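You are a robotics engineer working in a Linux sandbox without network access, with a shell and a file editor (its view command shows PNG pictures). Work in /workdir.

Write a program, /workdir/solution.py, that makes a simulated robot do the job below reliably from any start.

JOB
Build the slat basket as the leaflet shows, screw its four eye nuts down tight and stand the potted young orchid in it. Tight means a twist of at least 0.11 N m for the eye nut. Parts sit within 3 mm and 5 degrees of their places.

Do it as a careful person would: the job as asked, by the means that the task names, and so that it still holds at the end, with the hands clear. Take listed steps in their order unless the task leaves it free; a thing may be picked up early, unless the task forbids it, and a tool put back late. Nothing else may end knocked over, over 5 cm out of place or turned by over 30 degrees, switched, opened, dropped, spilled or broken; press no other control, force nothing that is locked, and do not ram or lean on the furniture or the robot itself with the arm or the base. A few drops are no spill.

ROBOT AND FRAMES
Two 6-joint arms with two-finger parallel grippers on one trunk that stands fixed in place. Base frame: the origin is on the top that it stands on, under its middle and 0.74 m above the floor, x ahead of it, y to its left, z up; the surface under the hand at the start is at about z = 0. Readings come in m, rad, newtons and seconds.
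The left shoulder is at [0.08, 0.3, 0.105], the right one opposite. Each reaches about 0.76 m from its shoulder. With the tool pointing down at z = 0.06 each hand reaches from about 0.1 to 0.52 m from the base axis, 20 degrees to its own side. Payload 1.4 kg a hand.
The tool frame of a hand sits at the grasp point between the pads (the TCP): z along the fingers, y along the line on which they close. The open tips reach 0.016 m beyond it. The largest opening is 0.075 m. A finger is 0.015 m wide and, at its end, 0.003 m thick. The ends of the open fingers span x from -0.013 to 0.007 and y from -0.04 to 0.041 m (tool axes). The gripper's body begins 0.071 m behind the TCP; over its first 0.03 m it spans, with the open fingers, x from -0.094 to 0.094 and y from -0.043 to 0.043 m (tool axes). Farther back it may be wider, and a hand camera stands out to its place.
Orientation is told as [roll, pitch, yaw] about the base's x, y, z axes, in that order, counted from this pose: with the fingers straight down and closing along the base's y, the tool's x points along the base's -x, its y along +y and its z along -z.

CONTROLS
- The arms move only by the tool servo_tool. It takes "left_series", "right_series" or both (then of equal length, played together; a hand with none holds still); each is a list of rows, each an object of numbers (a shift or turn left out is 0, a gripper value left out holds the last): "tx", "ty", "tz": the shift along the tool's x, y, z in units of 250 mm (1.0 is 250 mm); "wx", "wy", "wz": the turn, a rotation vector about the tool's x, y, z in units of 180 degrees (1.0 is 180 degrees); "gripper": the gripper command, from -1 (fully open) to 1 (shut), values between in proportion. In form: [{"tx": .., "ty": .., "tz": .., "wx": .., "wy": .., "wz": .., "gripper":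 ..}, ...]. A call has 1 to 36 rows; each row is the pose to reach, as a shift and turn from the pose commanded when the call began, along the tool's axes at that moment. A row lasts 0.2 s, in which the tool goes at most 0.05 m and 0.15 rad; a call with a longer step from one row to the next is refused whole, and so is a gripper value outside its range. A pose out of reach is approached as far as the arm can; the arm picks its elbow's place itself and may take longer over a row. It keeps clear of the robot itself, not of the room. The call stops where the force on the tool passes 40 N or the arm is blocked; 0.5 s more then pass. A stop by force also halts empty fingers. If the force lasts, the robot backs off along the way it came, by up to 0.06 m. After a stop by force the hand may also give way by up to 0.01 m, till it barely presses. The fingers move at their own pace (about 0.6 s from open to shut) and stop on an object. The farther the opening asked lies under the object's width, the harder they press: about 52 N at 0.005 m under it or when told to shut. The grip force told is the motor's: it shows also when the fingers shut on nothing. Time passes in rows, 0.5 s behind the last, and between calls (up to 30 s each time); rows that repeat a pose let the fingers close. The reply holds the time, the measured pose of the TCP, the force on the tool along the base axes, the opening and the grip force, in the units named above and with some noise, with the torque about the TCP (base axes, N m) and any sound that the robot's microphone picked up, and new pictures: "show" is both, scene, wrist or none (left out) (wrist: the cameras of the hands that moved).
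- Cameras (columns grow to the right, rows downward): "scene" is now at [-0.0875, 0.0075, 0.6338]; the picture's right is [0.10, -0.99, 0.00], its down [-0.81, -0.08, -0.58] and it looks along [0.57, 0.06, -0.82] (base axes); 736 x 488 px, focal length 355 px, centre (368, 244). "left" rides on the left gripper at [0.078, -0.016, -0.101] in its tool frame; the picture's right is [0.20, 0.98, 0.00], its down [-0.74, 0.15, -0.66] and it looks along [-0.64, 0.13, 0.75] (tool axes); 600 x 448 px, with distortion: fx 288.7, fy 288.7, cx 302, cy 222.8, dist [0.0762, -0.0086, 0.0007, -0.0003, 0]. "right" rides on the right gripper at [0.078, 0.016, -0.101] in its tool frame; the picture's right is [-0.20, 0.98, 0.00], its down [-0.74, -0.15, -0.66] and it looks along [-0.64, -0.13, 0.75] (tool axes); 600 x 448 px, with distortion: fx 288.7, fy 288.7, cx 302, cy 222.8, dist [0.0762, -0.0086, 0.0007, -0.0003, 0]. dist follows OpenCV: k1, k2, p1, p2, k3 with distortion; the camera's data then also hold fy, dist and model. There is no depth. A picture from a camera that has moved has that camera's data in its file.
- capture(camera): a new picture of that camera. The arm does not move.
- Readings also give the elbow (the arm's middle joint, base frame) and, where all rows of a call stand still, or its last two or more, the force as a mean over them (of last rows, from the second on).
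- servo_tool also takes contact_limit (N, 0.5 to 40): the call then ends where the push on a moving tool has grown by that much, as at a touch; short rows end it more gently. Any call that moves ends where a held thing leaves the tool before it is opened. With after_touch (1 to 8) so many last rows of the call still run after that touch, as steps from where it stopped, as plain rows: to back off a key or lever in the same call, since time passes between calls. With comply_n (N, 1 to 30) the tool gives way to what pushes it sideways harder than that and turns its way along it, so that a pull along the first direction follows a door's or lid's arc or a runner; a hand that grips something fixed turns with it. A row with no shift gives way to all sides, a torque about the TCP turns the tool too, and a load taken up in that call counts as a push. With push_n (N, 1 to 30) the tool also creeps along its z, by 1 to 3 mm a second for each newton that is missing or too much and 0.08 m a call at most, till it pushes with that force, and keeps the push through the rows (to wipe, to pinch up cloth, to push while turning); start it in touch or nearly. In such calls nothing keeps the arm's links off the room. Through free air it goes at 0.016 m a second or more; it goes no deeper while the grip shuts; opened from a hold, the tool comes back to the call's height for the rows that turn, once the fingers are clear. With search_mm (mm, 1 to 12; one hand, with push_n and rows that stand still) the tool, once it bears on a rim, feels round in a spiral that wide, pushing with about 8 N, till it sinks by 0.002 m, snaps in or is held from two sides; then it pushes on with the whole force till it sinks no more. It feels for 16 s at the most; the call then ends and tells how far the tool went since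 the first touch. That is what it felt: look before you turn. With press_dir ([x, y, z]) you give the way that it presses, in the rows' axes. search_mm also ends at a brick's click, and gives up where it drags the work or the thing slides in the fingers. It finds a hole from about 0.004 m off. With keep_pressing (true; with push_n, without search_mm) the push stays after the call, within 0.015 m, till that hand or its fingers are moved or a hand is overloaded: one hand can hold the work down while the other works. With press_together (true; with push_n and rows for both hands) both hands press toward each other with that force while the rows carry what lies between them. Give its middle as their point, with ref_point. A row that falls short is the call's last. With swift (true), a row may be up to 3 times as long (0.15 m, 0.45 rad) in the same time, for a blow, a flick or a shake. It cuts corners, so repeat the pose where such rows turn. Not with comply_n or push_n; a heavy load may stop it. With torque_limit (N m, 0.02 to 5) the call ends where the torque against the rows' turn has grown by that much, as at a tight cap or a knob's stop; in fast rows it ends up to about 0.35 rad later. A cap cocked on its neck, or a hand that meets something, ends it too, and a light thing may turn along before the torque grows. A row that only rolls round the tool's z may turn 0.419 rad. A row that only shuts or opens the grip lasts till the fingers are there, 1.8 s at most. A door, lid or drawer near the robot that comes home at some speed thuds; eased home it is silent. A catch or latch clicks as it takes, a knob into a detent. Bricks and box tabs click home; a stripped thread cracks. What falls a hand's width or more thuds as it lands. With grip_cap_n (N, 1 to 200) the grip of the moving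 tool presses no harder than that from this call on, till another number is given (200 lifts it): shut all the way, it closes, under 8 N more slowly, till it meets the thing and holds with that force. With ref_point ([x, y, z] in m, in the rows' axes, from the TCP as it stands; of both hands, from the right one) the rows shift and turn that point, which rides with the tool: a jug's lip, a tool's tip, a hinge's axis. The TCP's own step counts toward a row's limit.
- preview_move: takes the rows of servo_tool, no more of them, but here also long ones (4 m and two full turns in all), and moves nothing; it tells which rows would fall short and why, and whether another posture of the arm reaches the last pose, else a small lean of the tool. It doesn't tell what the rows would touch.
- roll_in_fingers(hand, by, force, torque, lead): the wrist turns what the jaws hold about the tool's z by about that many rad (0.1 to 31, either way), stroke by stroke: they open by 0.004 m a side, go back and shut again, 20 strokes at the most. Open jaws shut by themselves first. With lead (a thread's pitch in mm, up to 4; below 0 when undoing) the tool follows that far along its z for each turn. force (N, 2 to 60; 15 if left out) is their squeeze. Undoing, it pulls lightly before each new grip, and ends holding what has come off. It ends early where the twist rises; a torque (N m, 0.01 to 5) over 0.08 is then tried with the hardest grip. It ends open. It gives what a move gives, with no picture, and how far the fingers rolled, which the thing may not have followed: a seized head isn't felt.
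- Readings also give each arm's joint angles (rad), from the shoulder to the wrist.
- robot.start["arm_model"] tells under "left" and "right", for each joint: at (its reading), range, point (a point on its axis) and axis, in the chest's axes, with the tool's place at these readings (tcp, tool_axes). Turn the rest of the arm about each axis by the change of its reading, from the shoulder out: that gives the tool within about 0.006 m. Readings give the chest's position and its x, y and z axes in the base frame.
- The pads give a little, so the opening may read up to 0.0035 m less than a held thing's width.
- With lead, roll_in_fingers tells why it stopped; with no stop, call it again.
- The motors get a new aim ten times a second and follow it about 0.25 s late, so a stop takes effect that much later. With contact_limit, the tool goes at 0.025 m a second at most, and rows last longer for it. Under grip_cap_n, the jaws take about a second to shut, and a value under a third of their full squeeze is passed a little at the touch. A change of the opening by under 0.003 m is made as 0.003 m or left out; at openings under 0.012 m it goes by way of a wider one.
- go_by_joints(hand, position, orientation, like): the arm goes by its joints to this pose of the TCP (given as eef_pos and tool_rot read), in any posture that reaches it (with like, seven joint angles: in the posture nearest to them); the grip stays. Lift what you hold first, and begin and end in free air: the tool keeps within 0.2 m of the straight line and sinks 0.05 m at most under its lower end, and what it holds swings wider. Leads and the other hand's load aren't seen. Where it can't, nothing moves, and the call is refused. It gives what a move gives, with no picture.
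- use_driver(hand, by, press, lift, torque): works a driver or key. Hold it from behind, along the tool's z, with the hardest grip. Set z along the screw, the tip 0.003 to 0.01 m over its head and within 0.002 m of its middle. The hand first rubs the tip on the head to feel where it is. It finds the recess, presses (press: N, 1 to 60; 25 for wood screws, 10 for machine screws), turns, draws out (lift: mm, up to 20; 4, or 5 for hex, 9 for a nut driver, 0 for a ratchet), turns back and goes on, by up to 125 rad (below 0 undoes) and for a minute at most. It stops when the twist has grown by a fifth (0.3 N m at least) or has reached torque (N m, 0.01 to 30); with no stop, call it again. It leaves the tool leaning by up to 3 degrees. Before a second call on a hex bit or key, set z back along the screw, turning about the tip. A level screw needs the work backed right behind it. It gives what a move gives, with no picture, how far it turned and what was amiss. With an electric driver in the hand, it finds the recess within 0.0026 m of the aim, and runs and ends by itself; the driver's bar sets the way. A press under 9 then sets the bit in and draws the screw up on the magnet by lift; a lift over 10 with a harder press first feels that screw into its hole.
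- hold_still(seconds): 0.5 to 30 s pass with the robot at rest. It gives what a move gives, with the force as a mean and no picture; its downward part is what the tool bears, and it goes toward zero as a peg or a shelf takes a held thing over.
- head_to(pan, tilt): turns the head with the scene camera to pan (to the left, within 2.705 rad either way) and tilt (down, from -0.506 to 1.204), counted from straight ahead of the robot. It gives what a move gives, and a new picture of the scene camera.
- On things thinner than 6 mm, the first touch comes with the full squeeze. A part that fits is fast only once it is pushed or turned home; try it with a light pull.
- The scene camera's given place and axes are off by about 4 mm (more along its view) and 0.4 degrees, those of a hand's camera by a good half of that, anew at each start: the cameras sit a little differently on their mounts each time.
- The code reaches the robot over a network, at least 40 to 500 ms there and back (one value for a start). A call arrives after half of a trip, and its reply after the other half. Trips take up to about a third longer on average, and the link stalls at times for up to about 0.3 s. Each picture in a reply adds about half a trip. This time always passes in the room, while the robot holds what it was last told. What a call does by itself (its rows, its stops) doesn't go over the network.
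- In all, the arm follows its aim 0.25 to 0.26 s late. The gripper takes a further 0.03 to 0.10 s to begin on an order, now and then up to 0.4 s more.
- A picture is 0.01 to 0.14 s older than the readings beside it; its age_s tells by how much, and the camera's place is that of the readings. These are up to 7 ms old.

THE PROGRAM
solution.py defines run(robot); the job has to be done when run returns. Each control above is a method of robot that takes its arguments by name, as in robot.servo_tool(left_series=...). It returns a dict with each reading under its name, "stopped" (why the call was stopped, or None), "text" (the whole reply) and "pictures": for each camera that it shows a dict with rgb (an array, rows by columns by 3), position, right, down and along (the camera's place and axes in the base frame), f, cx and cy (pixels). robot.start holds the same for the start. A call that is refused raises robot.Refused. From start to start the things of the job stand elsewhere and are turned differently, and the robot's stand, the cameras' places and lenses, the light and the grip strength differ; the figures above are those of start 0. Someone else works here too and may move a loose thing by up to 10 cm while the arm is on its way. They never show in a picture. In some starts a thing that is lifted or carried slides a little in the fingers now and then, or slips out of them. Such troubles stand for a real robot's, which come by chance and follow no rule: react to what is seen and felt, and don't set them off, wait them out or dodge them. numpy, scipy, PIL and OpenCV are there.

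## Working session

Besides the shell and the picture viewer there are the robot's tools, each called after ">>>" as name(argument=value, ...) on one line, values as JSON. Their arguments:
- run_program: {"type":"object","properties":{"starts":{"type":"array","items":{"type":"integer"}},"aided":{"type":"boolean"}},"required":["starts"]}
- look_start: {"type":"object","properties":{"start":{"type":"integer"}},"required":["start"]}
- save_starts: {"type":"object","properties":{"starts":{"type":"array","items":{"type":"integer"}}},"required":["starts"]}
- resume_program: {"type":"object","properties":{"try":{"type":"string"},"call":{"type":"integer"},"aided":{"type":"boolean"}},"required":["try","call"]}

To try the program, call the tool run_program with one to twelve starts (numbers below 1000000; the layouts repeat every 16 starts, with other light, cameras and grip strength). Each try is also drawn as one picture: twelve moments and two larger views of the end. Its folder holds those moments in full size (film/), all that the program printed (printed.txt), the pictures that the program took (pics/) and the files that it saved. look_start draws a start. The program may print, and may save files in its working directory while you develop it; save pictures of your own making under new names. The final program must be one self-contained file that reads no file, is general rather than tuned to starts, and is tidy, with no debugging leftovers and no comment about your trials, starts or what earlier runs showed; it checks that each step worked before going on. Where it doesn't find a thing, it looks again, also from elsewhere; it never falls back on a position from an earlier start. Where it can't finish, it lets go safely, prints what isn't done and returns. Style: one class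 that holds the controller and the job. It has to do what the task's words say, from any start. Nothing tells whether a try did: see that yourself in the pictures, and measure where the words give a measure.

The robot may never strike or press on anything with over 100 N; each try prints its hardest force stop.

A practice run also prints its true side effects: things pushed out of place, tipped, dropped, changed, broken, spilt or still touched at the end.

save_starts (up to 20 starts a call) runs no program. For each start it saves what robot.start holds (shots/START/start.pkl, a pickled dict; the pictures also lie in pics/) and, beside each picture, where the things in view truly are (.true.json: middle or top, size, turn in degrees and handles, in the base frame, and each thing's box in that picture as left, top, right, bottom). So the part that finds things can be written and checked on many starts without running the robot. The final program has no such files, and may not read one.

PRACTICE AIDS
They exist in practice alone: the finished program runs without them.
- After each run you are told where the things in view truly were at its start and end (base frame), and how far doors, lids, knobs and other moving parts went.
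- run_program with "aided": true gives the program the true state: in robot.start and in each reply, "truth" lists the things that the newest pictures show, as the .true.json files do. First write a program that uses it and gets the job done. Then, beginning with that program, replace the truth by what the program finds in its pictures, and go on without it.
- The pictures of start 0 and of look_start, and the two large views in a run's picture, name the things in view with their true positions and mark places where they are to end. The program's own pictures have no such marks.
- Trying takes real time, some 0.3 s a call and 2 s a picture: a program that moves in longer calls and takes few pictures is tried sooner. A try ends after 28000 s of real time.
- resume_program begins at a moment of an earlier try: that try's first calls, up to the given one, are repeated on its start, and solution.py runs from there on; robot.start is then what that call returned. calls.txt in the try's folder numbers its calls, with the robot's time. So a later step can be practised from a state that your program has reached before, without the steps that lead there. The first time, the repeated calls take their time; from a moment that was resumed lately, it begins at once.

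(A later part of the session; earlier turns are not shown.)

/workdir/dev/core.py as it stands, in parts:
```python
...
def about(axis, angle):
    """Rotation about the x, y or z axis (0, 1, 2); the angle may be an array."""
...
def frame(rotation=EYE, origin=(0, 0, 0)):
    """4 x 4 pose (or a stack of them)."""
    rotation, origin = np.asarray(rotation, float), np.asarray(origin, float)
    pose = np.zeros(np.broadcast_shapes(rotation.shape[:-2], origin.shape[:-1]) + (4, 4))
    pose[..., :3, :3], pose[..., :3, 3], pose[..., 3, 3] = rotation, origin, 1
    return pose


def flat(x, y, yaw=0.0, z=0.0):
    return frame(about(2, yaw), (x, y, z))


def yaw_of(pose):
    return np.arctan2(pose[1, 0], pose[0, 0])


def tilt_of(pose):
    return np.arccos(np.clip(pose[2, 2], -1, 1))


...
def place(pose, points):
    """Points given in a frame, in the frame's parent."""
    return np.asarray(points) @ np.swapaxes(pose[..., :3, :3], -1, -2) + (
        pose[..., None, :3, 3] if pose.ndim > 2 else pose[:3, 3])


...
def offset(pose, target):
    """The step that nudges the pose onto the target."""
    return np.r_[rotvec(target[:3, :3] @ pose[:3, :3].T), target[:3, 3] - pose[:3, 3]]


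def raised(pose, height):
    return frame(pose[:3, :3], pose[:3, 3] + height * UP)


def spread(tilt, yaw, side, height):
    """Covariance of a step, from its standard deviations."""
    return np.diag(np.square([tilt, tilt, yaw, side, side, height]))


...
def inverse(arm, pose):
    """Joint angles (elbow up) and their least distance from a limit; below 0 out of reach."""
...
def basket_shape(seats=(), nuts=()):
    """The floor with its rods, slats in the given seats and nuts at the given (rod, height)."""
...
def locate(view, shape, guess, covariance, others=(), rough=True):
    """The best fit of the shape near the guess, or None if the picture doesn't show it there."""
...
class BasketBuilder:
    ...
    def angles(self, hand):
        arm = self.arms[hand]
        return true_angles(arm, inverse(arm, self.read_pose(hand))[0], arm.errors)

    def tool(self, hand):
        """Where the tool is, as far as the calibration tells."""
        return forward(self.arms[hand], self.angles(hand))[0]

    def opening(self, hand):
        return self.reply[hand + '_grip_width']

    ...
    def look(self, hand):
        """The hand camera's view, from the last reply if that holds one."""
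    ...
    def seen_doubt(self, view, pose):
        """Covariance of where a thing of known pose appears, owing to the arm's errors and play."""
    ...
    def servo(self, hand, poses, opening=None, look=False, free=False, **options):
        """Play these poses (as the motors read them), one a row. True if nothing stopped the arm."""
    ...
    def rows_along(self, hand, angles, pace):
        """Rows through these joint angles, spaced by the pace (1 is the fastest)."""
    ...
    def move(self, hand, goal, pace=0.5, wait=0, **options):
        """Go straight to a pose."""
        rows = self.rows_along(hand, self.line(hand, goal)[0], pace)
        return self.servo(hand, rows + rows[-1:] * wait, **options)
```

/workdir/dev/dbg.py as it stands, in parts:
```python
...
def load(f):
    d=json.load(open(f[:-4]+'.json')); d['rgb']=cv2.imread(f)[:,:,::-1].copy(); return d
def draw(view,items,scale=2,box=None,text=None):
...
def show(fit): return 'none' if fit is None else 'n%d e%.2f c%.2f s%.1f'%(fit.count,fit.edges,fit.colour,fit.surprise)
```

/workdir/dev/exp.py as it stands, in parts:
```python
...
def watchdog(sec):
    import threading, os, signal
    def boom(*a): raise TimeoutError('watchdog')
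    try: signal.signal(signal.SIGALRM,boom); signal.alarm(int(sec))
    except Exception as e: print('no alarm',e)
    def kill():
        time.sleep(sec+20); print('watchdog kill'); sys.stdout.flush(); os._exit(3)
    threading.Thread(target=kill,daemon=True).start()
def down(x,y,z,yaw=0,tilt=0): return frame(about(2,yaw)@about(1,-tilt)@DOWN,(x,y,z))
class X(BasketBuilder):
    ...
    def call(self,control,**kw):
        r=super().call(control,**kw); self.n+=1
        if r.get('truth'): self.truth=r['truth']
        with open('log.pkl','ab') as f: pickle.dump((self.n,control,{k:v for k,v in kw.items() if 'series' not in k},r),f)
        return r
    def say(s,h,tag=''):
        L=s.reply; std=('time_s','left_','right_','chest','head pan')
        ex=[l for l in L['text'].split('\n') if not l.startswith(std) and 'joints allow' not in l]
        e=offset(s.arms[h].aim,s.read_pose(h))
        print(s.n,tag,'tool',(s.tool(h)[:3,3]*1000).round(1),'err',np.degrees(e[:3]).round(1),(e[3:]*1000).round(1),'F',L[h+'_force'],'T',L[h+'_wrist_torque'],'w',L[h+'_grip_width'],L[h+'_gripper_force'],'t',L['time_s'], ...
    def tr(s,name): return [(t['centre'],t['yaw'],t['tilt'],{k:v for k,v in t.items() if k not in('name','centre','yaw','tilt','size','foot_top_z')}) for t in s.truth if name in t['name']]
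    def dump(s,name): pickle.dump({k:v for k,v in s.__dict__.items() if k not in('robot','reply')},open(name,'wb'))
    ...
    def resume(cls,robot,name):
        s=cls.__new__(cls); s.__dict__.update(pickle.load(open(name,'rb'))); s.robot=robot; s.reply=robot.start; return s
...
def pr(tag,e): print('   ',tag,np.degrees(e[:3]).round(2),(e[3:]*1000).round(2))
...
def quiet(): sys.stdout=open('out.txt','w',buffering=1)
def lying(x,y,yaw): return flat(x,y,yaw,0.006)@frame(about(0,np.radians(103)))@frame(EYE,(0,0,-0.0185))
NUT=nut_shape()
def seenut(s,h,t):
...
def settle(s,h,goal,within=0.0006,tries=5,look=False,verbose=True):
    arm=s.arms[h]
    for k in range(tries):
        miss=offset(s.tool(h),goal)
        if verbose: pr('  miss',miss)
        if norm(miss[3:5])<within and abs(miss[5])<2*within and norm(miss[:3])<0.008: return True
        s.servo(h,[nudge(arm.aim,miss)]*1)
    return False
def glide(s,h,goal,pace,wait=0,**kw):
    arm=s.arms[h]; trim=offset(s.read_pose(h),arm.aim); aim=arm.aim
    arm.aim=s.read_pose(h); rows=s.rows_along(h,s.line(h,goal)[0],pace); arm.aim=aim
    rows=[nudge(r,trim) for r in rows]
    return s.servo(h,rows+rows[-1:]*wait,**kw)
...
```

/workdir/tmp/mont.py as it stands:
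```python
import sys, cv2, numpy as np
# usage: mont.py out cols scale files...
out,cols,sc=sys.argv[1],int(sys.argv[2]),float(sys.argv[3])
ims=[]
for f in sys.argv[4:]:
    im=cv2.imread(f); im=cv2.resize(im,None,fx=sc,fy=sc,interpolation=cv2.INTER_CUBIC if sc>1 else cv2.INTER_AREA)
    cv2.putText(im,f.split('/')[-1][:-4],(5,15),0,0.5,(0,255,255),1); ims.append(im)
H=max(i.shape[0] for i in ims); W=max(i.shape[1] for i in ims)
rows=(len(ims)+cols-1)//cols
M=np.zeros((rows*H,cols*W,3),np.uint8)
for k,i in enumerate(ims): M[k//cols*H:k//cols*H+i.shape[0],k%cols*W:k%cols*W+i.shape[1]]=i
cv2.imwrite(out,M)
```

```bash
cd /workdir; cat >> dev/exp.py <<'EOF'
def nutgrip(flip,ang,deep=0.0): return frame(about(0,ang)@about(2,flip*np.pi/2)@DOWN,(0,0,EYE_HEIGHT))@frame(EYE,(-0.001,0,-deep))
def jmove(s,h,goal,pace=1,**kw):
    arm=s.arms[h]; a,m=inverse(arm,goal); assert m>0,('reach',a,m)
    rows=s.rows_along(h,np.linspace(s.angles(h),a,6),pace); return s.servo(h,rows,**kw)
def seeheld(s,h,sh,held,tag='',cov=spread(0.03,0.03,0.002,0.002),rough=False):
    v=s.look(h); f=locate(v,sh,v.tool@held,cov,rough=rough)
    cv2.imwrite('v%03d_%s.png'%(s.n,tag),draw(v,[(sh,f.pose if f else v.tool@held)],text=tag+' '+show(f)))
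    if not f: print('    NOT SEEN',tag); return held
    pr(tag+' '+show(f),offset(v.tool@held,f.pose)); return inv(v.tool)@f.pose
def seeat(s,h,sh,N,tag='',cov=spread(0.01,0.05,0.004,0.001),others=()):
    v=s.look(h); f=locate(v,sh,N,s.seen_doubt(v,N)+cov,others)
    cv2.imwrite('v%03d_%s.png'%(s.n,tag),draw(v,[(sh,f.pose if f else N)],text=tag+' '+show(f)))
    if not f: print('    NOT SEEN',tag); return N
    pr(tag+' '+show(f),offset(N,f.pose)); return f.pose
def back(G,d): return G@frame(EYE,(0,0,-d))
EOF
cat > solution.py <<'EOF'
import sys; sys.path.insert(0,'/workdir/dev')
from exp import *
def run(robot):
    watchdog(600); quiet()
    s=X.resume(robot,'/workdir/runs/013_start9/state121.pkl'); h='left'; arm=s.arms[h]
    T=json.load(open('/workdir/shots/9/pics/000_scene.true.json'))['things']
    def near(T,x,y): return min(T,key=lambda t:np.hypot(t['centre'][0]-x,t['centre'][1]-y))
    N,G=seenut(s,h,near(T,0.172,0.04))
    G=G@frame(EYE,(-0.001,0,-0.014))
    s.move(h,G,pace=0.2,wait=1); s.say(h,'down')
    s.servo(h,[arm.aim]*4,opening=0); s.say(h,'shut'); held=inv(s.tool(h))@N
    s.move(h,raised(G,0.12),pace=0.7,look=True); held=seeheld(s,h,NUT,held,'held')
    N=lying(0.33,0.38,np.radians(0))
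    N=max([lying(0.33,0.38,np.radians(a)) for a in(10,190)],key=lambda N:inverse(arm,N@inv(held))[1])
    jmove(s,h,raised(N@inv(held),0.12)); s.move(h,raised(N@inv(held),0.002),pace=0.4,wait=1); s.say(h,'put')
    s.servo(h,[arm.aim]*3,opening=0.045); s.move(h,raised(s.tool(h),0.06),look=True); print(s.tr('nut'))
    N=seeat(s,h,NUT,N,'lying')
    ang=np.radians(-63)
    for flip in (1,-1): print(flip,inverse(arm,N@nutgrip(flip,ang,0.012)))
    flip=max((1,-1),key=lambda f:inverse(arm,N@nutgrip(f,ang,0.012))[1])
    rel=nutgrip(flip,ang,0.012)
    jmove(s,h,raised(N@rel,0.08),opening=0.045); s.move(h,back(N@rel,0.035),look=True,wait=1,free=True); N=seeat(s,h,NUT,N,'tilted')
    s.dump('state%d.pkl'%s.n)
    s.move(h,N@rel,pace=0.2,wait=1); settle(s,h,N@rel,within=0.001,tries=2); s.say(h,'down')
    s.servo(h,[arm.aim]*4,opening=0,look=True); s.say(h,'shut'); held=inv(s.tool(h))@N; held=seeheld(s,h,NUT,held,'held')
    s.move(h,raised(s.tool(h),0.05),pace=0.5,look=True); held=seeheld(s,h,NUT,held,'held'); print(s.tr('nut'))
    def stand(yaw): 
        P=flat(0.33,0.38,yaw)@frame(about(0,np.radians(14))); return raised(P,COLLAR/2*np.sin(np.radians(14)))
    S=max([stand(yaw_of(N)+a) for a in np.radians(np.arange(-60,61,10))],key=lambda S:inverse(arm,S@inv(held))[1]); print(inverse(arm,S@inv(held)))
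    s.move(h,raised(S@inv(held),0.05),pace=1); s.move(h,raised(S@inv(held),0.006),pace=0.4,look=True,wait=1); s.say(h,'above'); print(s.tr('nut')); held=seeheld(s,h,NUT,held,'held')
    s.dump('state%d.pkl'%s.n)
    s.move(h,raised(S@inv(held),-0.005),pace=0.03,contact_limit=3,look=True); s.say(h,'touch'); print(s.tr('nut'),(s.tool(h)@held)[:3,3])
    s.servo(h,[arm.aim]*3,opening=0.045,look=True); print(s.tr('nut'))
    s.move(h,back(s.tool(h),0.04),pace=0.4,look=True); print(s.tr('nut'))
    N=seeat(s,h,NUT,flat(*S[:2,3],yaw_of(S)),'standing',spread(0.003,0.1,0.005,0.001)); s.N=N
    s.dump('state%d.pkl'%s.n)
EOF
```

```text
(no output)
```

>>> resume_program(try="013_start9", call=121, aided=true)

```text
start 9: the program ran to its end; ended at 281 s after 21 calls; force stops 1, the hardest at 40 N; side effects: none; picture: runs/014_start9/film.png
truly, at the start (base frame, m): slat basket floor middle [0.318, 0.162, 0.049], turned -86.0 degrees; dark slat middle [0.222, 0.396, 0.008], turned -9.0 degrees; dark slat middle [0.222, 0.302, 0.008], turned 159.0 degrees; pale slat middle [0.315, -0.005, 0.008], turned -56.0 degrees; pale slat middle [0.163, 0.153, 0.008], turned 17.0 degrees; dark slat middle [0.463, 0.366, 0.008], turned 82.0 degrees; dark slat middle [0.236, 0.49, 0.008], turned 13.0 degrees; pale slat middle [0.372, 0.312, 0.008], turned -123.0 degrees; pale slat middle [0.14, -0.033, 0.008], turned 156.0 degrees; potted young orchid middle [0.366, -0.266, 0.06], turned -27.0 degrees; eye nut middle [0.455, 0.134, 0.006], turned 154.0 degrees; eye nut middle [0.177, 0.229, 0.006], turned -105.0 degrees; eye nut middle [0.431, -0.125, 0.006], turned -80.0 degrees; eye nut middle [0.172, 0.04, 0.006], turned -5.0 degrees; slat basket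 leaflet middle [0.597, 0.113, 0.133], turned -91.0 degrees; blue mister middle [0.403, 0.562, 0.042], turned -90.0 degrees
truly, at the end (base frame, m): slat basket floor middle [0.318, 0.151, 0.049], turned -84.0 degrees; dark slat middle [0.224, 0.433, 0.008], turned -15.0 degrees; dark slat middle [0.225, 0.307, 0.008], turned 151.0 degrees; pale slat middle [0.266, 0.145, 0.053], turned -84.0 degrees; pale slat middle [0.367, 0.155, 0.098], turned -81.0 degrees; dark slat middle [0.324, 0.1, 0.038], turned 6.0 degrees; dark slat middle [0.313, 0.202, 0.038], turned 6.0 degrees; pale slat middle [0.369, 0.156, 0.053], turned 96.0 degrees; pale slat middle [0.14, -0.033, 0.008], turned 156.0 degrees; potted young orchid middle [0.366, -0.266, 0.06], turned -27.0 degrees; eye nut middle [0.177, 0.229, 0.006], turned -105.0 degrees; eye nut middle [0.431, -0.125, 0.006], turned -80.0 degrees; eye nut middle [0.172, 0.04, 0.006], turned -5.0 degrees; blue mister middle [0.356, 0.556, 0.043], turned -91.0 degrees; red dripper middle [0.299, 0.562, 0.027], turned -90.0 degrees; white blanking plug middle [0.247, 0.562, 0.021], turned -90.0 degrees
```

```bash
cd /workdir; R=$(ls -d runs/* | tail -1); cat $R/out.txt | cut -c1-330; python3 tmp/mont.py tmp/o.png 3 0.5 $R/v*.png
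```

```text
    nut n131 e0.80 c0.98 s0.9 [ 0.38  0.03 -0.43] [ 1.46 -1.73 -0.45]
124 down tool [171.4  33.5  36.1] err [-0.2  0.2  0.3] [-1.4  0.6 17.7] F [-0.2, -0.3, 0.6] T [0.01, -0.02, -0.02] w 0.05 0.1 t 240.0 
125 shut tool [171.5  33.1  35.3] err [-0.4  0.2  0.4] [-1.3  0.2 16.9] F [-0.3, 1.3, -0.5] T [0.01, 0.03, -0.01] w 0.0 38.6 t 241.9 
    NOT SEEN held
128 put tool [330.9 385.5  53.4] err [-0.2 -0.   0. ] [ 0.5  0.2 15.6] F [-0.3, -0.2, 0.1] T [-0.01, -0.01, 0.03] w 0.0 39.4 t 252.9 
[([0.177, 0.229, 0.006], -105.0, 103, {}), ([0.431, -0.125, 0.006], -80.0, 103, {}), ([0.172, 0.04, 0.006], -5.0, 103, {})]
    NOT SEEN lying
1 (array([ 0.5689,  0.3136,  1.9715,  1.1683, -0.6353, -2.0685]), array(-0.009))
-1 (array([ 0.7596,  0.5692,  1.8666,  1.1397, -0.5655,  0.8578]), array(0.3962))
    NOT SEEN tilted
      miss [ 0.2   0.05 -0.18] [  2.35  -0.4  -13.65]
      miss [ 2.5  -0.96 -0.95] [  1.43   3.07 -11.66]
135 down tool [325.6 388.2  23.1] err [-5.1  2.1  2.2] [-5.6 -7.  35. ] F [-2.8, 8.9, 25.7] T [1.77, 0.4, 0.36] w 0.0451 0.3 t 266.2 
136 shut tool [327.  386.7  26.6] err [0. 0. 0.] [0. 0. 0.] F [-0.7, -0.3, 3.6] T [0.3, 0.05, 0.0] w 0.0 40.6 t 267.3 ['stops so far: 1, the hardest at 40 N', 'stopped in row 1 (left hand): the force on the tool passed its limit at 40 N (the readings are from after the stop); the commanded pose is now the measured one']
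    NOT SEEN held
    NOT SEEN held
[([0.177, 0.229, 0.006], -105.0, 103, {}), ([0.431, -0.125, 0.006], -80.0, 103, {}), ([0.172, 0.04, 0.006], -5.0, 103, {})]
(array([-0.0793, -0.1148,  2.43  ,  0.5474,  0.7696,  1.2133]), array(0.6243))
139 above tool [323.2 366.3  30.9] err [ 0.6 -0.  -0.3] [ 0.3  0.7 -2.6] F [0.0, 0.4, 0.7] T [0.0, 0.02, 0.02] w 0.0267 0.1 t 275.0 ['stops so far: 1, the hardest at 40 N']
[([0.177, 0.229, 0.006], -105.0, 103, {}), ([0.431, -0.125, 0.006], -80.0, 103, {}), ([0.172, 0.04, 0.006], -5.0, 103, {})]
    NOT SEEN held
140 touch tool [323.  366.6  29.4] err [0. 0. 0.] [0. 0. 0.] F [0.7, -0.3, 0.7] T [-0.12, 0.04, 0.04] w 0.0267 0.0 t 276.8 ['stops so far: 1, the hardest at 40 N', "stopped in row 3 (left hand): the force on the tool changed by as much as was asked; the commanded pose now lies on the row's line, as far along as the tool got"]
[([0.177, 0.229, 0.006], -105.0, 103, {}), ([0.431, -0.125, 0.006], -80.0, 103, {}), ([0.172, 0.04, 0.006], -5.0, 103, {})] [0.3302 0.3812 0.0041]
[([0.177, 0.229, 0.006], -105.0, 103, {}), ([0.431, -0.125, 0.006], -80.0, 103, {}), ([0.172, 0.04, 0.006], -5.0, 103, {})]
[([0.177, 0.229, 0.006], -105.0, 103, {}), ([0.431, -0.125, 0.006], -80.0, 103, {}), ([0.172, 0.04, 0.006], -5.0, 103, {})]
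    NOT SEEN standing
```

View /workdir/tmp/o.png

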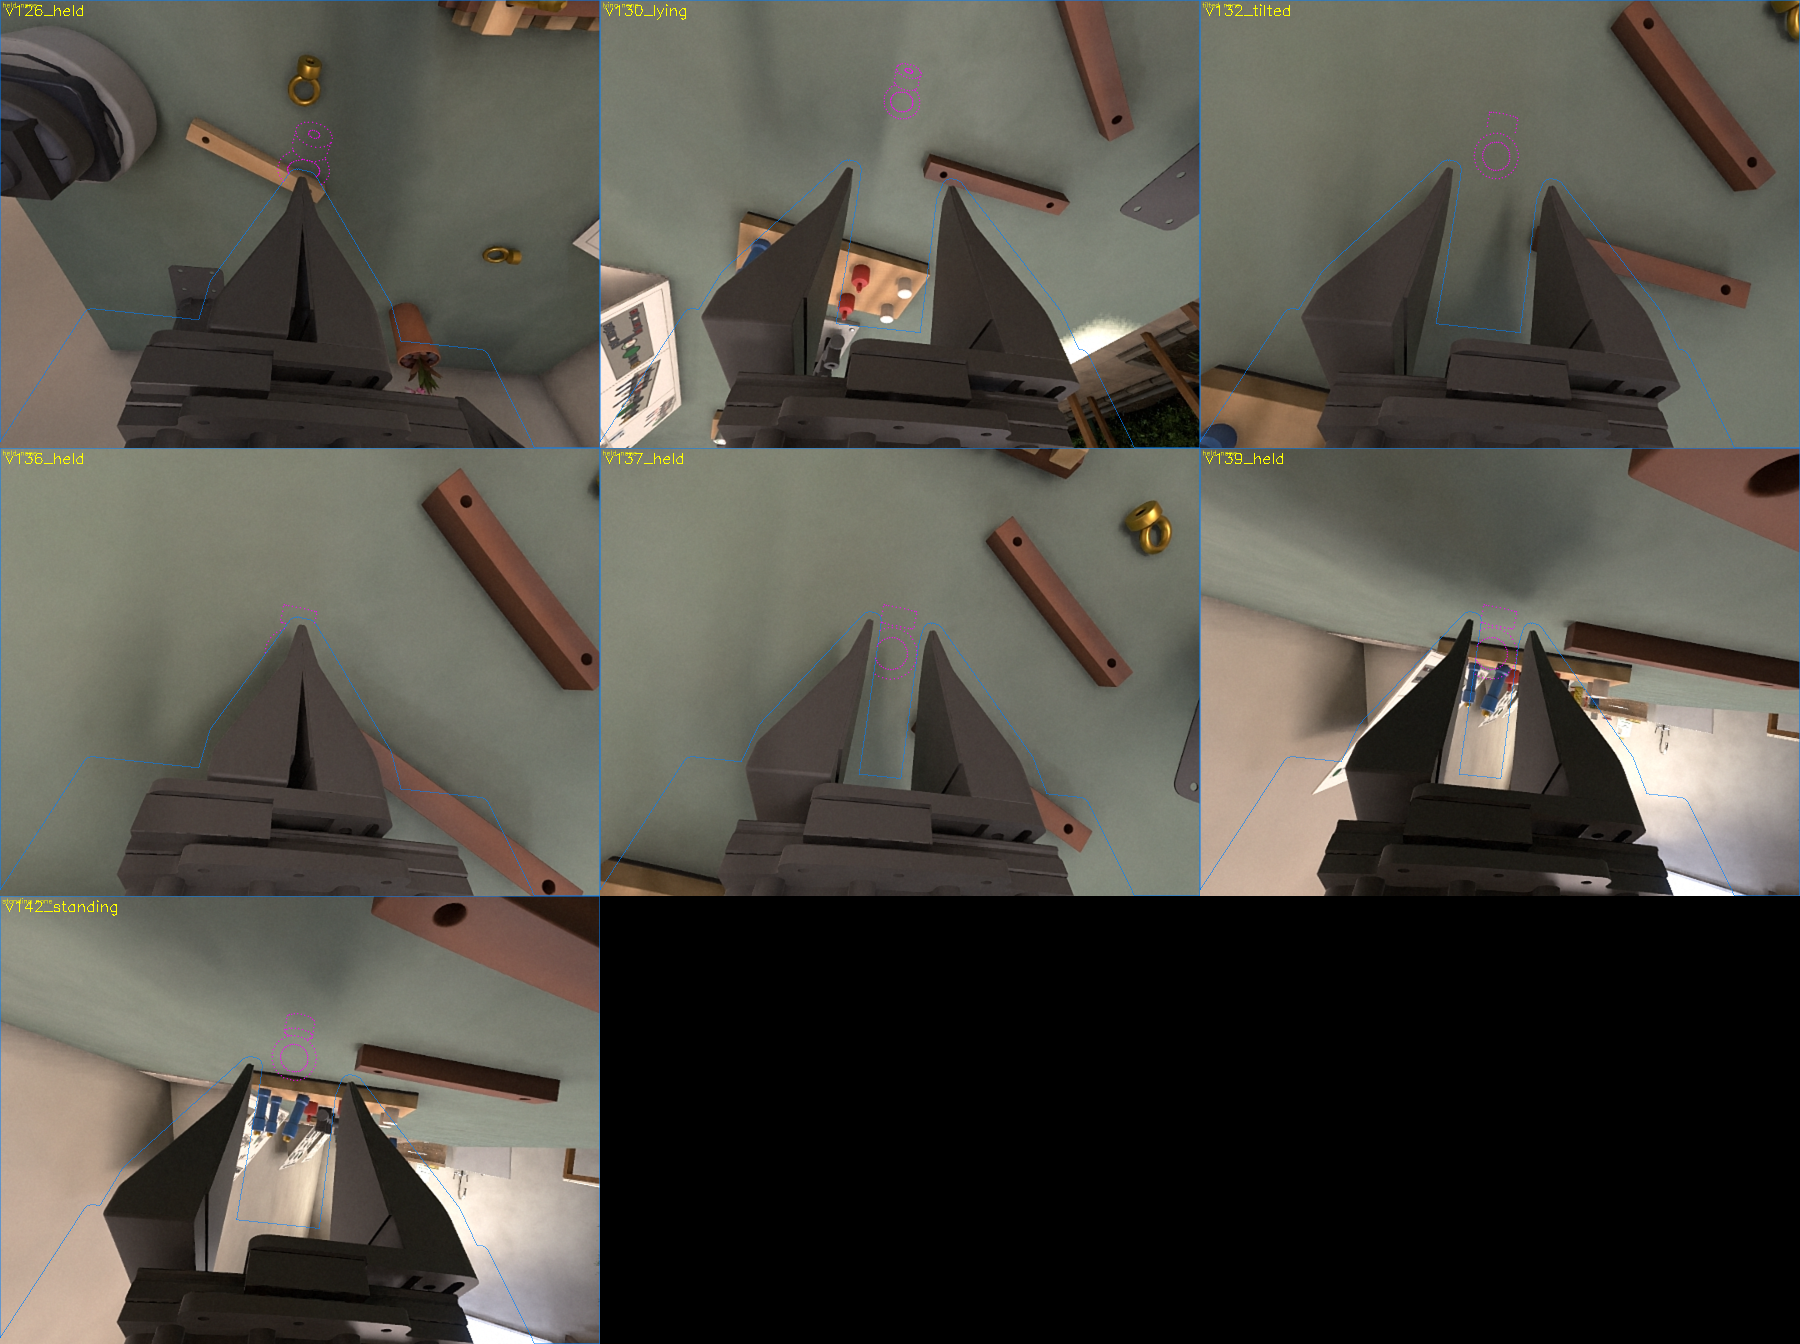

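```bash
cd /workdir
cat >> dev/exp.py <<'EOF'
def standnut(s,h,t,spot=(0.33,0.38)):
    arm=s.arms[h]
    N,G=seenut(s,h,t)
    G=G@frame(EYE,(-0.001,0,-0.014))
    s.move(h,G,pace=0.2,wait=1); s.say(h,'down')
    s.servo(h,[arm.aim]*4,opening=0); s.say(h,'shut'); held=inv(s.tool(h))@N; assert s.opening(h)>0.02
    s.move(h,raised(G,0.12),pace=0.7,look=True); held=seeheld(s,h,NUT,held,'held'); assert s.opening(h)>0.02
    N=max([lying(*spot,np.radians(a)) for a in(10,190)],key=lambda N:inverse(arm,N@inv(held))[1])
    jmove(s,h,raised(N@inv(held),0.12)); s.move(h,raised(N@inv(held),0.002),pace=0.4,wait=1); s.say(h,'put')
    s.servo(h,[arm.aim]*3,opening=0.045); s.move(h,raised(s.tool(h),0.06),look=True); print(s.tr('nut'))
    N=seeat(s,h,NUT,N,'lying')
    ang=np.radians(-63)
    flip=max((1,-1),key=lambda f:inverse(arm,N@nutgrip(f,ang,0.012))[1])
    rel=nutgrip(flip,ang,0.012)
    jmove(s,h,raised(N@rel,0.08),opening=0.045); s.move(h,back(N@rel,0.035),look=True,wait=1,free=True); N=seeat(s,h,NUT,N,'tilted')
    s.move(h,N@rel,pace=0.2,wait=1); s.say(h,'down')
    s.servo(h,[arm.aim]*4,opening=0,look=True); s.say(h,'shut'); held=inv(s.tool(h))@N; held=seeheld(s,h,NUT,held,'held'); assert s.opening(h)>0.02
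    s.move(h,raised(s.tool(h),0.05),pace=0.5,look=True); held=seeheld(s,h,NUT,held,'held'); print(s.tr('nut'))
    def stand(yaw): 
        P=flat(*spot,yaw)@frame(about(0,np.radians(14))); return raised(P,COLLAR/2*np.sin(np.radians(14)))
    S=max([stand(yaw_of(N)+a) for a in np.radians(np.arange(-60,61,10))],key=lambda S:inverse(arm,S@inv(held))[1]); print(inverse(arm,S@inv(held)))
    s.move(h,raised(S@inv(held),0.05),pace=1); s.move(h,raised(S@inv(held),0.006),pace=0.4,look=True,wait=1); s.say(h,'above'); print(s.tr('nut')); held=seeheld(s,h,NUT,held,'held')
    s.move(h,raised(S@inv(held),-0.005),pace=0.03,contact_limit=3,look=True); s.say(h,'touch'); print(s.tr('nut'),(s.tool(h)@held)[:3,3])
    s.servo(h,[arm.aim]*3,opening=0.045,look=True); print(s.tr('nut'))
    s.move(h,back(s.tool(h),0.04),pace=0.4,look=True); print(s.tr('nut'))
    N=seeat(s,h,NUT,flat(*S[:2,3],yaw_of(S)),'standing',spread(0.003,0.1,0.005,0.001))
    s.move(h,raised(s.tool(h),0.05),pace=0.8)
    return N
def takenut(s,h,N):
    arm=s.arms[h]
    rel=frame(DOWN,(0,0,EYE_HEIGHT+0.006))@frame(EYE,(0,0,0))
    N=max([N,N@flat(0,0,np.pi)],key=lambda N:-abs(inverse(arm,N@rel)[0][5]))
    jmove(s,h,raised(N@rel,0.07),opening=0.03); s.move(h,raised(N@rel,0.035),look=True,wait=1,free=True); N=seeat(s,h,NUT,N,'top',spread(0.003,0.05,0.003,0.001))
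    s.move(h,N@rel,pace=0.2,wait=1); settle(s,h,N@rel,0.0008,3); s.say(h,'down')
    s.servo(h,[arm.aim]*5,opening=0,look=True); s.say(h,'shut'); held=inv(s.tool(h))@N; held=seeheld(s,h,NUT,held,'held'); assert s.opening(h)>0.002
    s.move(h,raised(s.tool(h),0.11),pace=0.6,look=True); held=seeheld(s,h,NUT,held,'held'); print(s.tr('nut')); pr('rel',offset(inv(rel),held))
    return held
def ontorod(s,h,held,rod,roll=-1.6):
    arm=s.arms[h]; B=s.basket.pose; bs=basket_shape(s.basket.seats)
    yaw=min(np.radians(np.arange(0,360,3)),key=lambda a:abs(inverse(arm,B@flat(*RODS[rod],a,0.1)@inv(held))[0][5]-roll))
    over=lambda z:B@flat(*RODS[rod],yaw,z)@inv(held)
    jmove(s,h,over(0.112),free=True)
    def see():
        nonlocal held,B
        held=seeheld(s,h,NUT,held,'held',spread(0.02,0.02,0.001,0.001)); v=s.look(h)
        B=seeat(s,h,bs,B,'basket',spread(0,0.005,0.001,0),others=[(NUT,v.tool@held)])
        print('    nut off',(inv(B)@v.tool@held)[:3,3].round(4)*1000-np.r_[RODS[rod]*1000,0], np.degrees(tilt_of(inv(B)@v.tool@held)))
    s.move(h,over(0.103),pace=0.3,look=True,wait=1); see(); settle(s,h,over(0.101),0.0005); see(); settle(s,h,over(0.101),0.0005)
    glide(s,h,over(0.088),pace=0.05,contact_limit=4,look=True); s.say(h,'on'); see(); print(s.tr('nut'))
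    s.basket.pose=flat(*B[:2,3],yaw_of(B))
    return held
def rollby(s,h,ang,sink=0,step=0.3,**kw):
    arm=s.arms[h]; n=int(np.ceil(abs(ang)/step))
    return s.servo(h,[arm.aim@frame(about(2,ang*k/n),(0,0,sink*k/n)) for k in range(1,n+1)],**kw)
EOF
cat > solution.py <<'EOF'
import sys; sys.path.insert(0,'/workdir/dev')
from exp import *
def run(robot):
    watchdog(900); quiet()
    s=X.resume(robot,'/workdir/runs/009_start9/state53.pkl'); h='left'; arm=s.arms[h]
    T=json.load(open('/workdir/shots/9/pics/000_scene.true.json'))['things']
    def near(T,x,y): return min(T,key=lambda t:np.hypot(t['centre'][0]-x,t['centre'][1]-y))
    N=standnut(s,h,near(T,0.172,0.04)); s.dump('state%d.pkl'%s.n)
    held=takenut(s,h,N); s.held=held; s.dump('state%d.pkl'%s.n)
    rod=int(np.argmin(norm(place(s.basket.pose,np.c_[RODS,[0]*4])[:,:2]-[0.27,0.21],axis=1)))
    held=ontorod(s,h,held,rod,roll=1.6); s.held=held; s.dump('state%d.pkl'%s.n)
    print(s.angles(h))
    rollby(s,h,0.4,look=True); s.say(h,'roll'); print(s.angles(h),s.tr('nut'))
EOF
```

```text
(no output)
```

>>> resume_program(try="009_start9", call=53, aided=true)

```text
start 9: the program crashed; ended at 186 s after 27 calls; force stops 1, the hardest at 40 N; side effects: eye nut is still touched; picture: runs/015_start9/film.png
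truly, at the start (base frame, m): slat basket floor middle [0.318, 0.162, 0.049], turned -86.0 degrees; dark slat middle [0.222, 0.396, 0.008], turned -9.0 degrees; dark slat middle [0.222, 0.302, 0.008], turned 159.0 degrees; pale slat middle [0.315, -0.005, 0.008], turned -56.0 degrees; pale slat middle [0.163, 0.153, 0.008], turned 17.0 degrees; dark slat middle [0.463, 0.366, 0.008], turned 82.0 degrees; dark slat middle [0.236, 0.49, 0.008], turned 13.0 degrees; pale slat middle [0.372, 0.312, 0.008], turned -123.0 degrees; pale slat middle [0.14, -0.033, 0.008], turned 156.0 degrees; potted young orchid middle [0.366, -0.266, 0.06], turned -27.0 degrees; eye nut middle [0.455, 0.134, 0.006], turned 154.0 degrees; eye nut middle [0.177, 0.229, 0.006], turned -105.0 degrees; eye nut middle [0.431, -0.125, 0.006], turned -80.0 degrees; eye nut middle [0.172, 0.04, 0.006], turned -5.0 degrees; slat basket leaflet middle [0.597, 0.113, 0.133], turned -91.0 degrees; blue mister middle [0.403, 0.562, 0.042], turned -90.0 degrees
truly, at the end (base frame, m): slat basket floor middle [0.316, 0.15, 0.049], turned -82.0 degrees; dark slat middle [0.237, 0.475, 0.008], turned -11.0 degrees; dark slat middle [0.222, 0.302, 0.008], turned 159.0 degrees; pale slat middle [0.265, 0.142, 0.053], turned -81.0 degrees; pale slat middle [0.163, 0.153, 0.008], turned 17.0 degrees; dark slat middle [0.324, 0.099, 0.038], turned 8.0 degrees; dark slat middle [0.309, 0.201, 0.038], turned 8.0 degrees; pale slat middle [0.367, 0.157, 0.053], turned 98.0 degrees; pale slat middle [0.14, -0.033, 0.008], turned 156.0 degrees; potted young orchid middle [0.366, -0.266, 0.06], turned -27.0 degrees; eye nut middle [0.455, 0.134, 0.006], turned 154.0 degrees; eye nut middle [0.177, 0.229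, 0.006], turned -105.0 degrees; eye nut middle [0.431, -0.125, 0.006], turned -80.0 degrees; eye nut middle [0.322, 0.379, 0.006], turned -174.0 degrees; outlet block middle [0.325, 0.59, 0.009], turned -90.0 degrees; white blanking plug middle [0.247, 0.618, 0.021], turned -90.0 degrees
Traceback (most recent call last):
  File "solution.py", line 9, in run
    held=takenut(s,h,N); s.held=held; s.dump('state%d.pkl'%s.n)
  File "/workdir/dev/exp.py", line 187, in takenut
    s.servo(h,[arm.aim]*5,opening=0,look=True); s.say(h,'shut'); held=inv(s.tool(h))@N; held=seeheld(s,h,NUT,held,'held'); assert s.opening(h)>0.002
                                                                                                                                  ^^^^^^^^^^^^^^^^^^
AssertionError
```

```bash
cd /workdir; R=$(ls -d runs/* | tail -1); cat $R/out.txt | cut -c1-330; python3 tmp/mont.py tmp/o.png 4 0.4 $R/v*.png
```

```text
    nut n131 e0.73 c0.98 s0.6 [ 0.13  0.16 -0.84] [-0.1  -2.62 -0.24]
56 down tool [169.5  32.5  20.2] err [-0.2  0.1  0.2] [-1.6  0.6  1.5] F [-0.2, 0.1, -0.1] T [0.01, 0.05, -0.01] w 0.05 0.0 t 126.0 
57 shut tool [169.9  32.5  20.2] err [0.1 0.2 0.1] [-1.2  0.6  1.5] F [-0.6, 0.8, 2.0] T [0.02, -0.04, 0.01] w 0.0251 53.1 t 128.1 
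    held n110 e0.70 c0.84 s9.4 [ 1.47 -1.25 -4.2 ] [0.71 2.39 1.5 ]
60 put tool [326.9 386.7  24.2] err [ 0.1  0.2 -0.4] [-1.5 -0.4  2.5] F [0.6, 0.5, 1.2] T [-0.01, -0.02, -0.03] w 0.0251 52.9 t 139.0 
[([0.177, 0.229, 0.006], -105.0, 103, {}), ([0.431, -0.125, 0.006], -80.0, 103, {}), ([0.324, 0.381, 0.006], -171.0, 103, {})]
    lying n132 e0.59 c0.98 s6.8 [-0.59  0.02 -1.35] [-3.89  3.66 -2.28]
    tilted n99 e0.90 c0.99 s1.1 [ 0.31  0.23 -0.3 ] [-0.8  -2.9  -1.65]
65 down tool [321.9 400.6  16.1] err [ 2.   0.8 -0.2] [-2.1  6.6  6.5] F [-0.5, 18.3, 24.5] T [1.77, 0.93, -0.61] w 0.0448 0.0 t 154.1 
66 shut tool [318.5 397.2  21.1] err [0. 0. 0.] [0. 0. 0.] F [-1.3, 0.8, 6.7] T [0.82, -0.08, 0.13] w 0.0324 0.1 t 155.3 ['stops so far: 1, the hardest at 40 N', 'stopped in row 1 (left hand): the force on the tool passed its limit at 40 N (the readings are from after the stop); the commanded pose is now the measured one']
    NOT SEEN held
    NOT SEEN held
[([0.177, 0.229, 0.006], -105.0, 103, {}), ([0.431, -0.125, 0.006], -80.0, 103, {}), ([0.323, 0.376, 0.006], -172.0, 103, {})]
(array([-0.1097, -0.1391,  2.434 ,  0.5665,  0.8408,  1.2055]), array(0.6203))
69 above tool [320.2 371.8  39.6] err [ 0.9 -1.1 -0.3] [ 0.2  3.3 -4. ] F [-0.4, 0.8, 3.2] T [-0.22, 0.05, -0.02] w 0.0327 0.2 t 163.2 ['stops so far: 1, the hardest at 40 N']
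[([0.177, 0.229, 0.006], -105.0, 103, {}), ([0.431, -0.125, 0.006], -80.0, 103, {}), ([0.323, 0.376, 0.006], -172.0, 103, {})]
    NOT SEEN held
70 touch tool [320.7 370.7  39.4] err [0. 0. 0.] [0. 0. 0.] F [0.4, 0.3, 0.6] T [-0.03, -0.03, 0.0] w 0.0327 0.0 t 165.7 ['stops so far: 1, the hardest at 40 N', "stopped in row 3 (left hand): the force on the tool changed by as much as was asked; the commanded pose now lies on the row's line, as far along as the tool got"]
[([0.177, 0.229, 0.006], -105.0, 103, {}), ([0.431, -0.125, 0.006], -80.0, 103, {}), ([0.323, 0.376, 0.006], -172.0, 103, {})] [0.3313 0.3826 0.0043]
[([0.177, 0.229, 0.006], -105.0, 103, {}), ([0.431, -0.125, 0.006], -80.0, 103, {}), ([0.323, 0.376, 0.006], -172.0, 103, {})]
[([0.177, 0.229, 0.006], -105.0, 103, {}), ([0.431, -0.125, 0.006], -80.0, 103, {}), ([0.323, 0.376, 0.006], -172.0, 103, {})]
    NOT SEEN standing
    NOT SEEN top
      miss [ 0.7  -0.14 -0.23] [ 0.3   2.14 -2.84]
      miss [ 0.5  -0.01 -0.23] [ 1.19  1.62 -2.17]
      miss [ 0.26 -0.34 -0.24] [ 1.07  1.64 -1.67]
79 down tool [327.9 378.6  30.3] err [-1.9  1.   0.7] [-4.6 -6.9  7.8] F [1.5, -3.2, 25.0] T [-0.38, 0.01, 0.03] w 0.0297 0.6 t 183.3 ['stops so far: 1, the hardest at 40 N']
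80 shut tool [326.2 376.4  30.9] err [-2.4  1.1  0.6] [-6.3 -9.1  8.5] F [0.8, -3.5, 23.9] T [-0.14, -0.15, 0.0] w 0.0 40.8 t 185.4 ['stops so far: 1, the hardest at 40 N']
    NOT SEEN held
```

View /workdir/tmp/o.png

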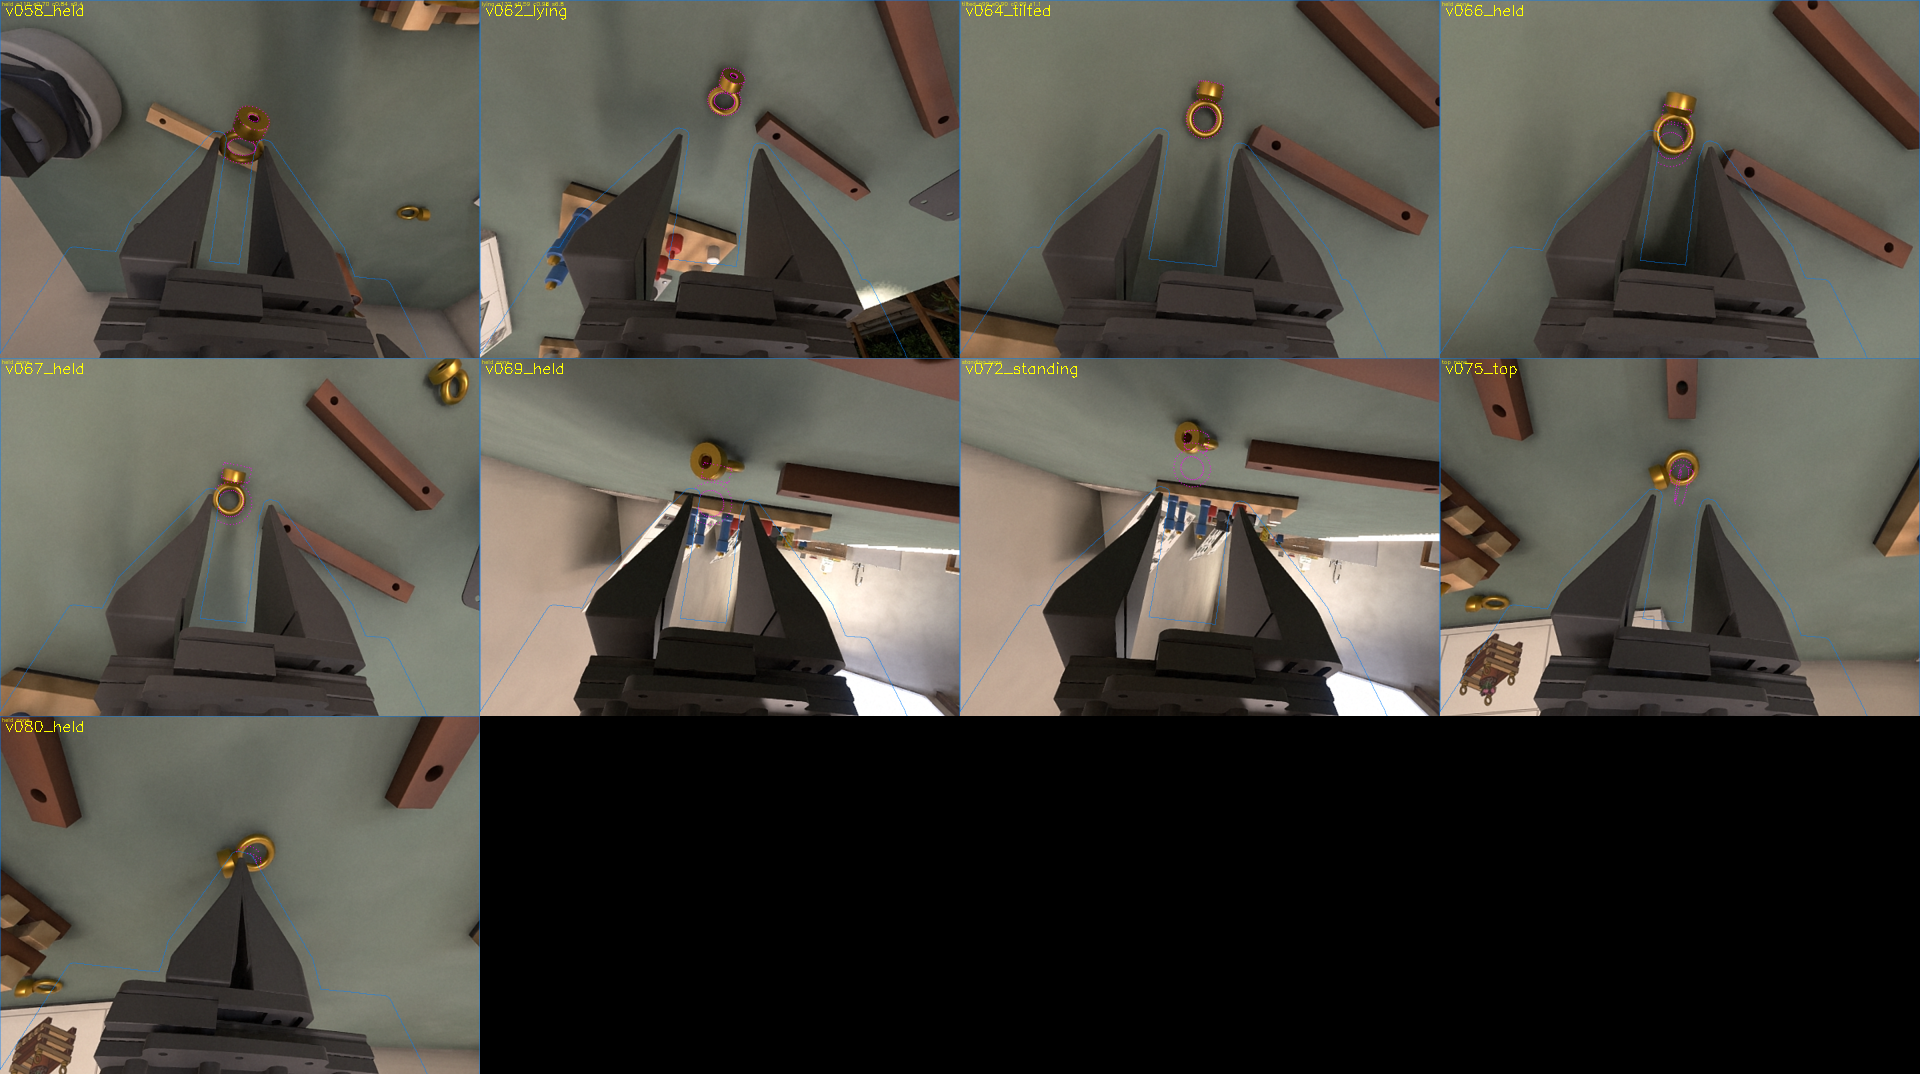

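```bash
cd /workdir; cat > solution.py <<'EOF'
import sys; sys.path.insert(0,'/workdir/dev')
from exp import *
def run(robot):
    watchdog(600); quiet()
    s=X.resume(robot,'/workdir/runs/009_start9/state53.pkl'); h='left'; arm=s.arms[h]
    H=np.vstack([(FINGER+[0,0.0225,0])*[1,k,1] for k in(1,-1)]+[[(x,y,z) for x,z in((-0.094,-0.071),(0.094,-0.08),(0.11,-0.105)) for y in(-0.043,0.043)]])
    jmove(s,h,down(0.40,0.40,0.11,np.pi/2),opening=0.045,free=True)
    for axis,tilts in ((1,(0,25,35,40,45,50,56,0,-35,-45,-50,-56,-62,0)),):
      for t in tilts:
        R=down(0,0,0,np.pi/2)[:3,:3]@about(axis,np.radians(t))
        G=frame(R,(0.40,0.39,0)); G[:2,3]+=0.06*R[:2,2]; low=place(G,H)[:,2].min(); G=raised(G,-low)
        if inverse(arm,G)[1]<0.03: print('skip',t); continue
        s.move(h,raised(G,0.03),pace=0.8); s.move(h,raised(G,0.008),pace=0.4,wait=1)
        ok=s.move(h,raised(G,-0.02),pace=0.05,contact_limit=5); T=s.tool(h)
        up=T[2,:3]
        print('tilt',t,'stopped',not ok,'up in tool',up.round(3),'deg %.1f'%np.degrees(np.arctan2(up[0],-up[2])),'TCP z %.1f'%(T[2,3]*1000),'model low %.1f'%(place(T,H)[:,2].min()*1000),'finger low %.1f'%(place(T,H[:24])[:,2].min()*1000),'tip %.1f'%(place(T,H[:4])[:,2].min()*1000))
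        s.servo(h,[raised(arm.aim,-0.004)]*3); F=np.array(s.reply[h+'_force']); Q=np.array(s.reply[h+'_wrist_torque'])
        print('    F',F,'T',Q,'lever',(np.cross(F,Q)/(F@F)*1000).round(0),'TCP z %.1f'%(s.tool(h)[2,3]*1000))
        s.move(h,raised(G,0.03),pace=0.5,free=True)
        if t in (0,45,-45): s.call('capture',camera='scene')
EOF
```

```text
(no output)
```

>>> resume_program(try="009_start9", call=53)

```text
start 9: the program ran to its end; ended at 240 s after 76 calls; force stops 0; side effects: none; picture: runs/016_start9/film.png
truly, at the start (base frame, m): slat basket floor middle [0.318, 0.162, 0.049], turned -86.0 degrees; dark slat middle [0.222, 0.396, 0.008], turned -9.0 degrees; dark slat middle [0.222, 0.302, 0.008], turned 159.0 degrees; pale slat middle [0.315, -0.005, 0.008], turned -56.0 degrees; pale slat middle [0.163, 0.153, 0.008], turned 17.0 degrees; dark slat middle [0.463, 0.366, 0.008], turned 82.0 degrees; dark slat middle [0.236, 0.49, 0.008], turned 13.0 degrees; pale slat middle [0.372, 0.312, 0.008], turned -123.0 degrees; pale slat middle [0.14, -0.033, 0.008], turned 156.0 degrees; potted young orchid middle [0.366, -0.266, 0.06], turned -27.0 degrees; eye nut middle [0.455, 0.134, 0.006], turned 154.0 degrees; eye nut middle [0.177, 0.229, 0.006], turned -105.0 degrees; eye nut middle [0.431, -0.125, 0.006], turned -80.0 degrees; eye nut middle [0.172, 0.04, 0.006], turned -5.0 degrees; slat basket leaflet middle [0.597, 0.113, 0.133], turned -91.0 degrees; blue mister middle [0.403, 0.562, 0.042], turned -90.0 degrees
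truly, at the end (base frame, m): slat basket floor middle [0.318, 0.16, 0.049], turned -87.0 degrees; dark slat middle [0.222, 0.396, 0.008], turned -9.0 degrees; dark slat middle [0.222, 0.302, 0.008], turned 159.0 degrees; pale slat middle [0.266, 0.157, 0.053], turned -87.0 degrees; pale slat middle [0.163, 0.153, 0.008], turned 17.0 degrees; dark slat middle [0.321, 0.109, 0.038], turned 3.0 degrees; dark slat middle [0.316, 0.212, 0.038], turned 3.0 degrees; pale slat middle [0.369, 0.163, 0.053], turned 93.0 degrees; pale slat middle [0.14, -0.033, 0.008], turned 156.0 degrees; potted young orchid middle [0.366, -0.266, 0.06], turned -27.0 degrees; eye nut middle [0.455, 0.134, 0.006], turned 154.0 degrees; eye nut middle [0.177, 0.229, 0.006], turned -105.0 degrees; eye nut middle [0.431, -0.125, 0.006], turned -80.0 degrees; eye nut middle [0.172, 0.04, 0.006], turned -5.0 degrees; outlet block middle [0.325, 0.59, 0.009], turned -90.0 degrees; white blanking plug middle [0.247, 0.618, 0.021], turned -90.0 degrees
```

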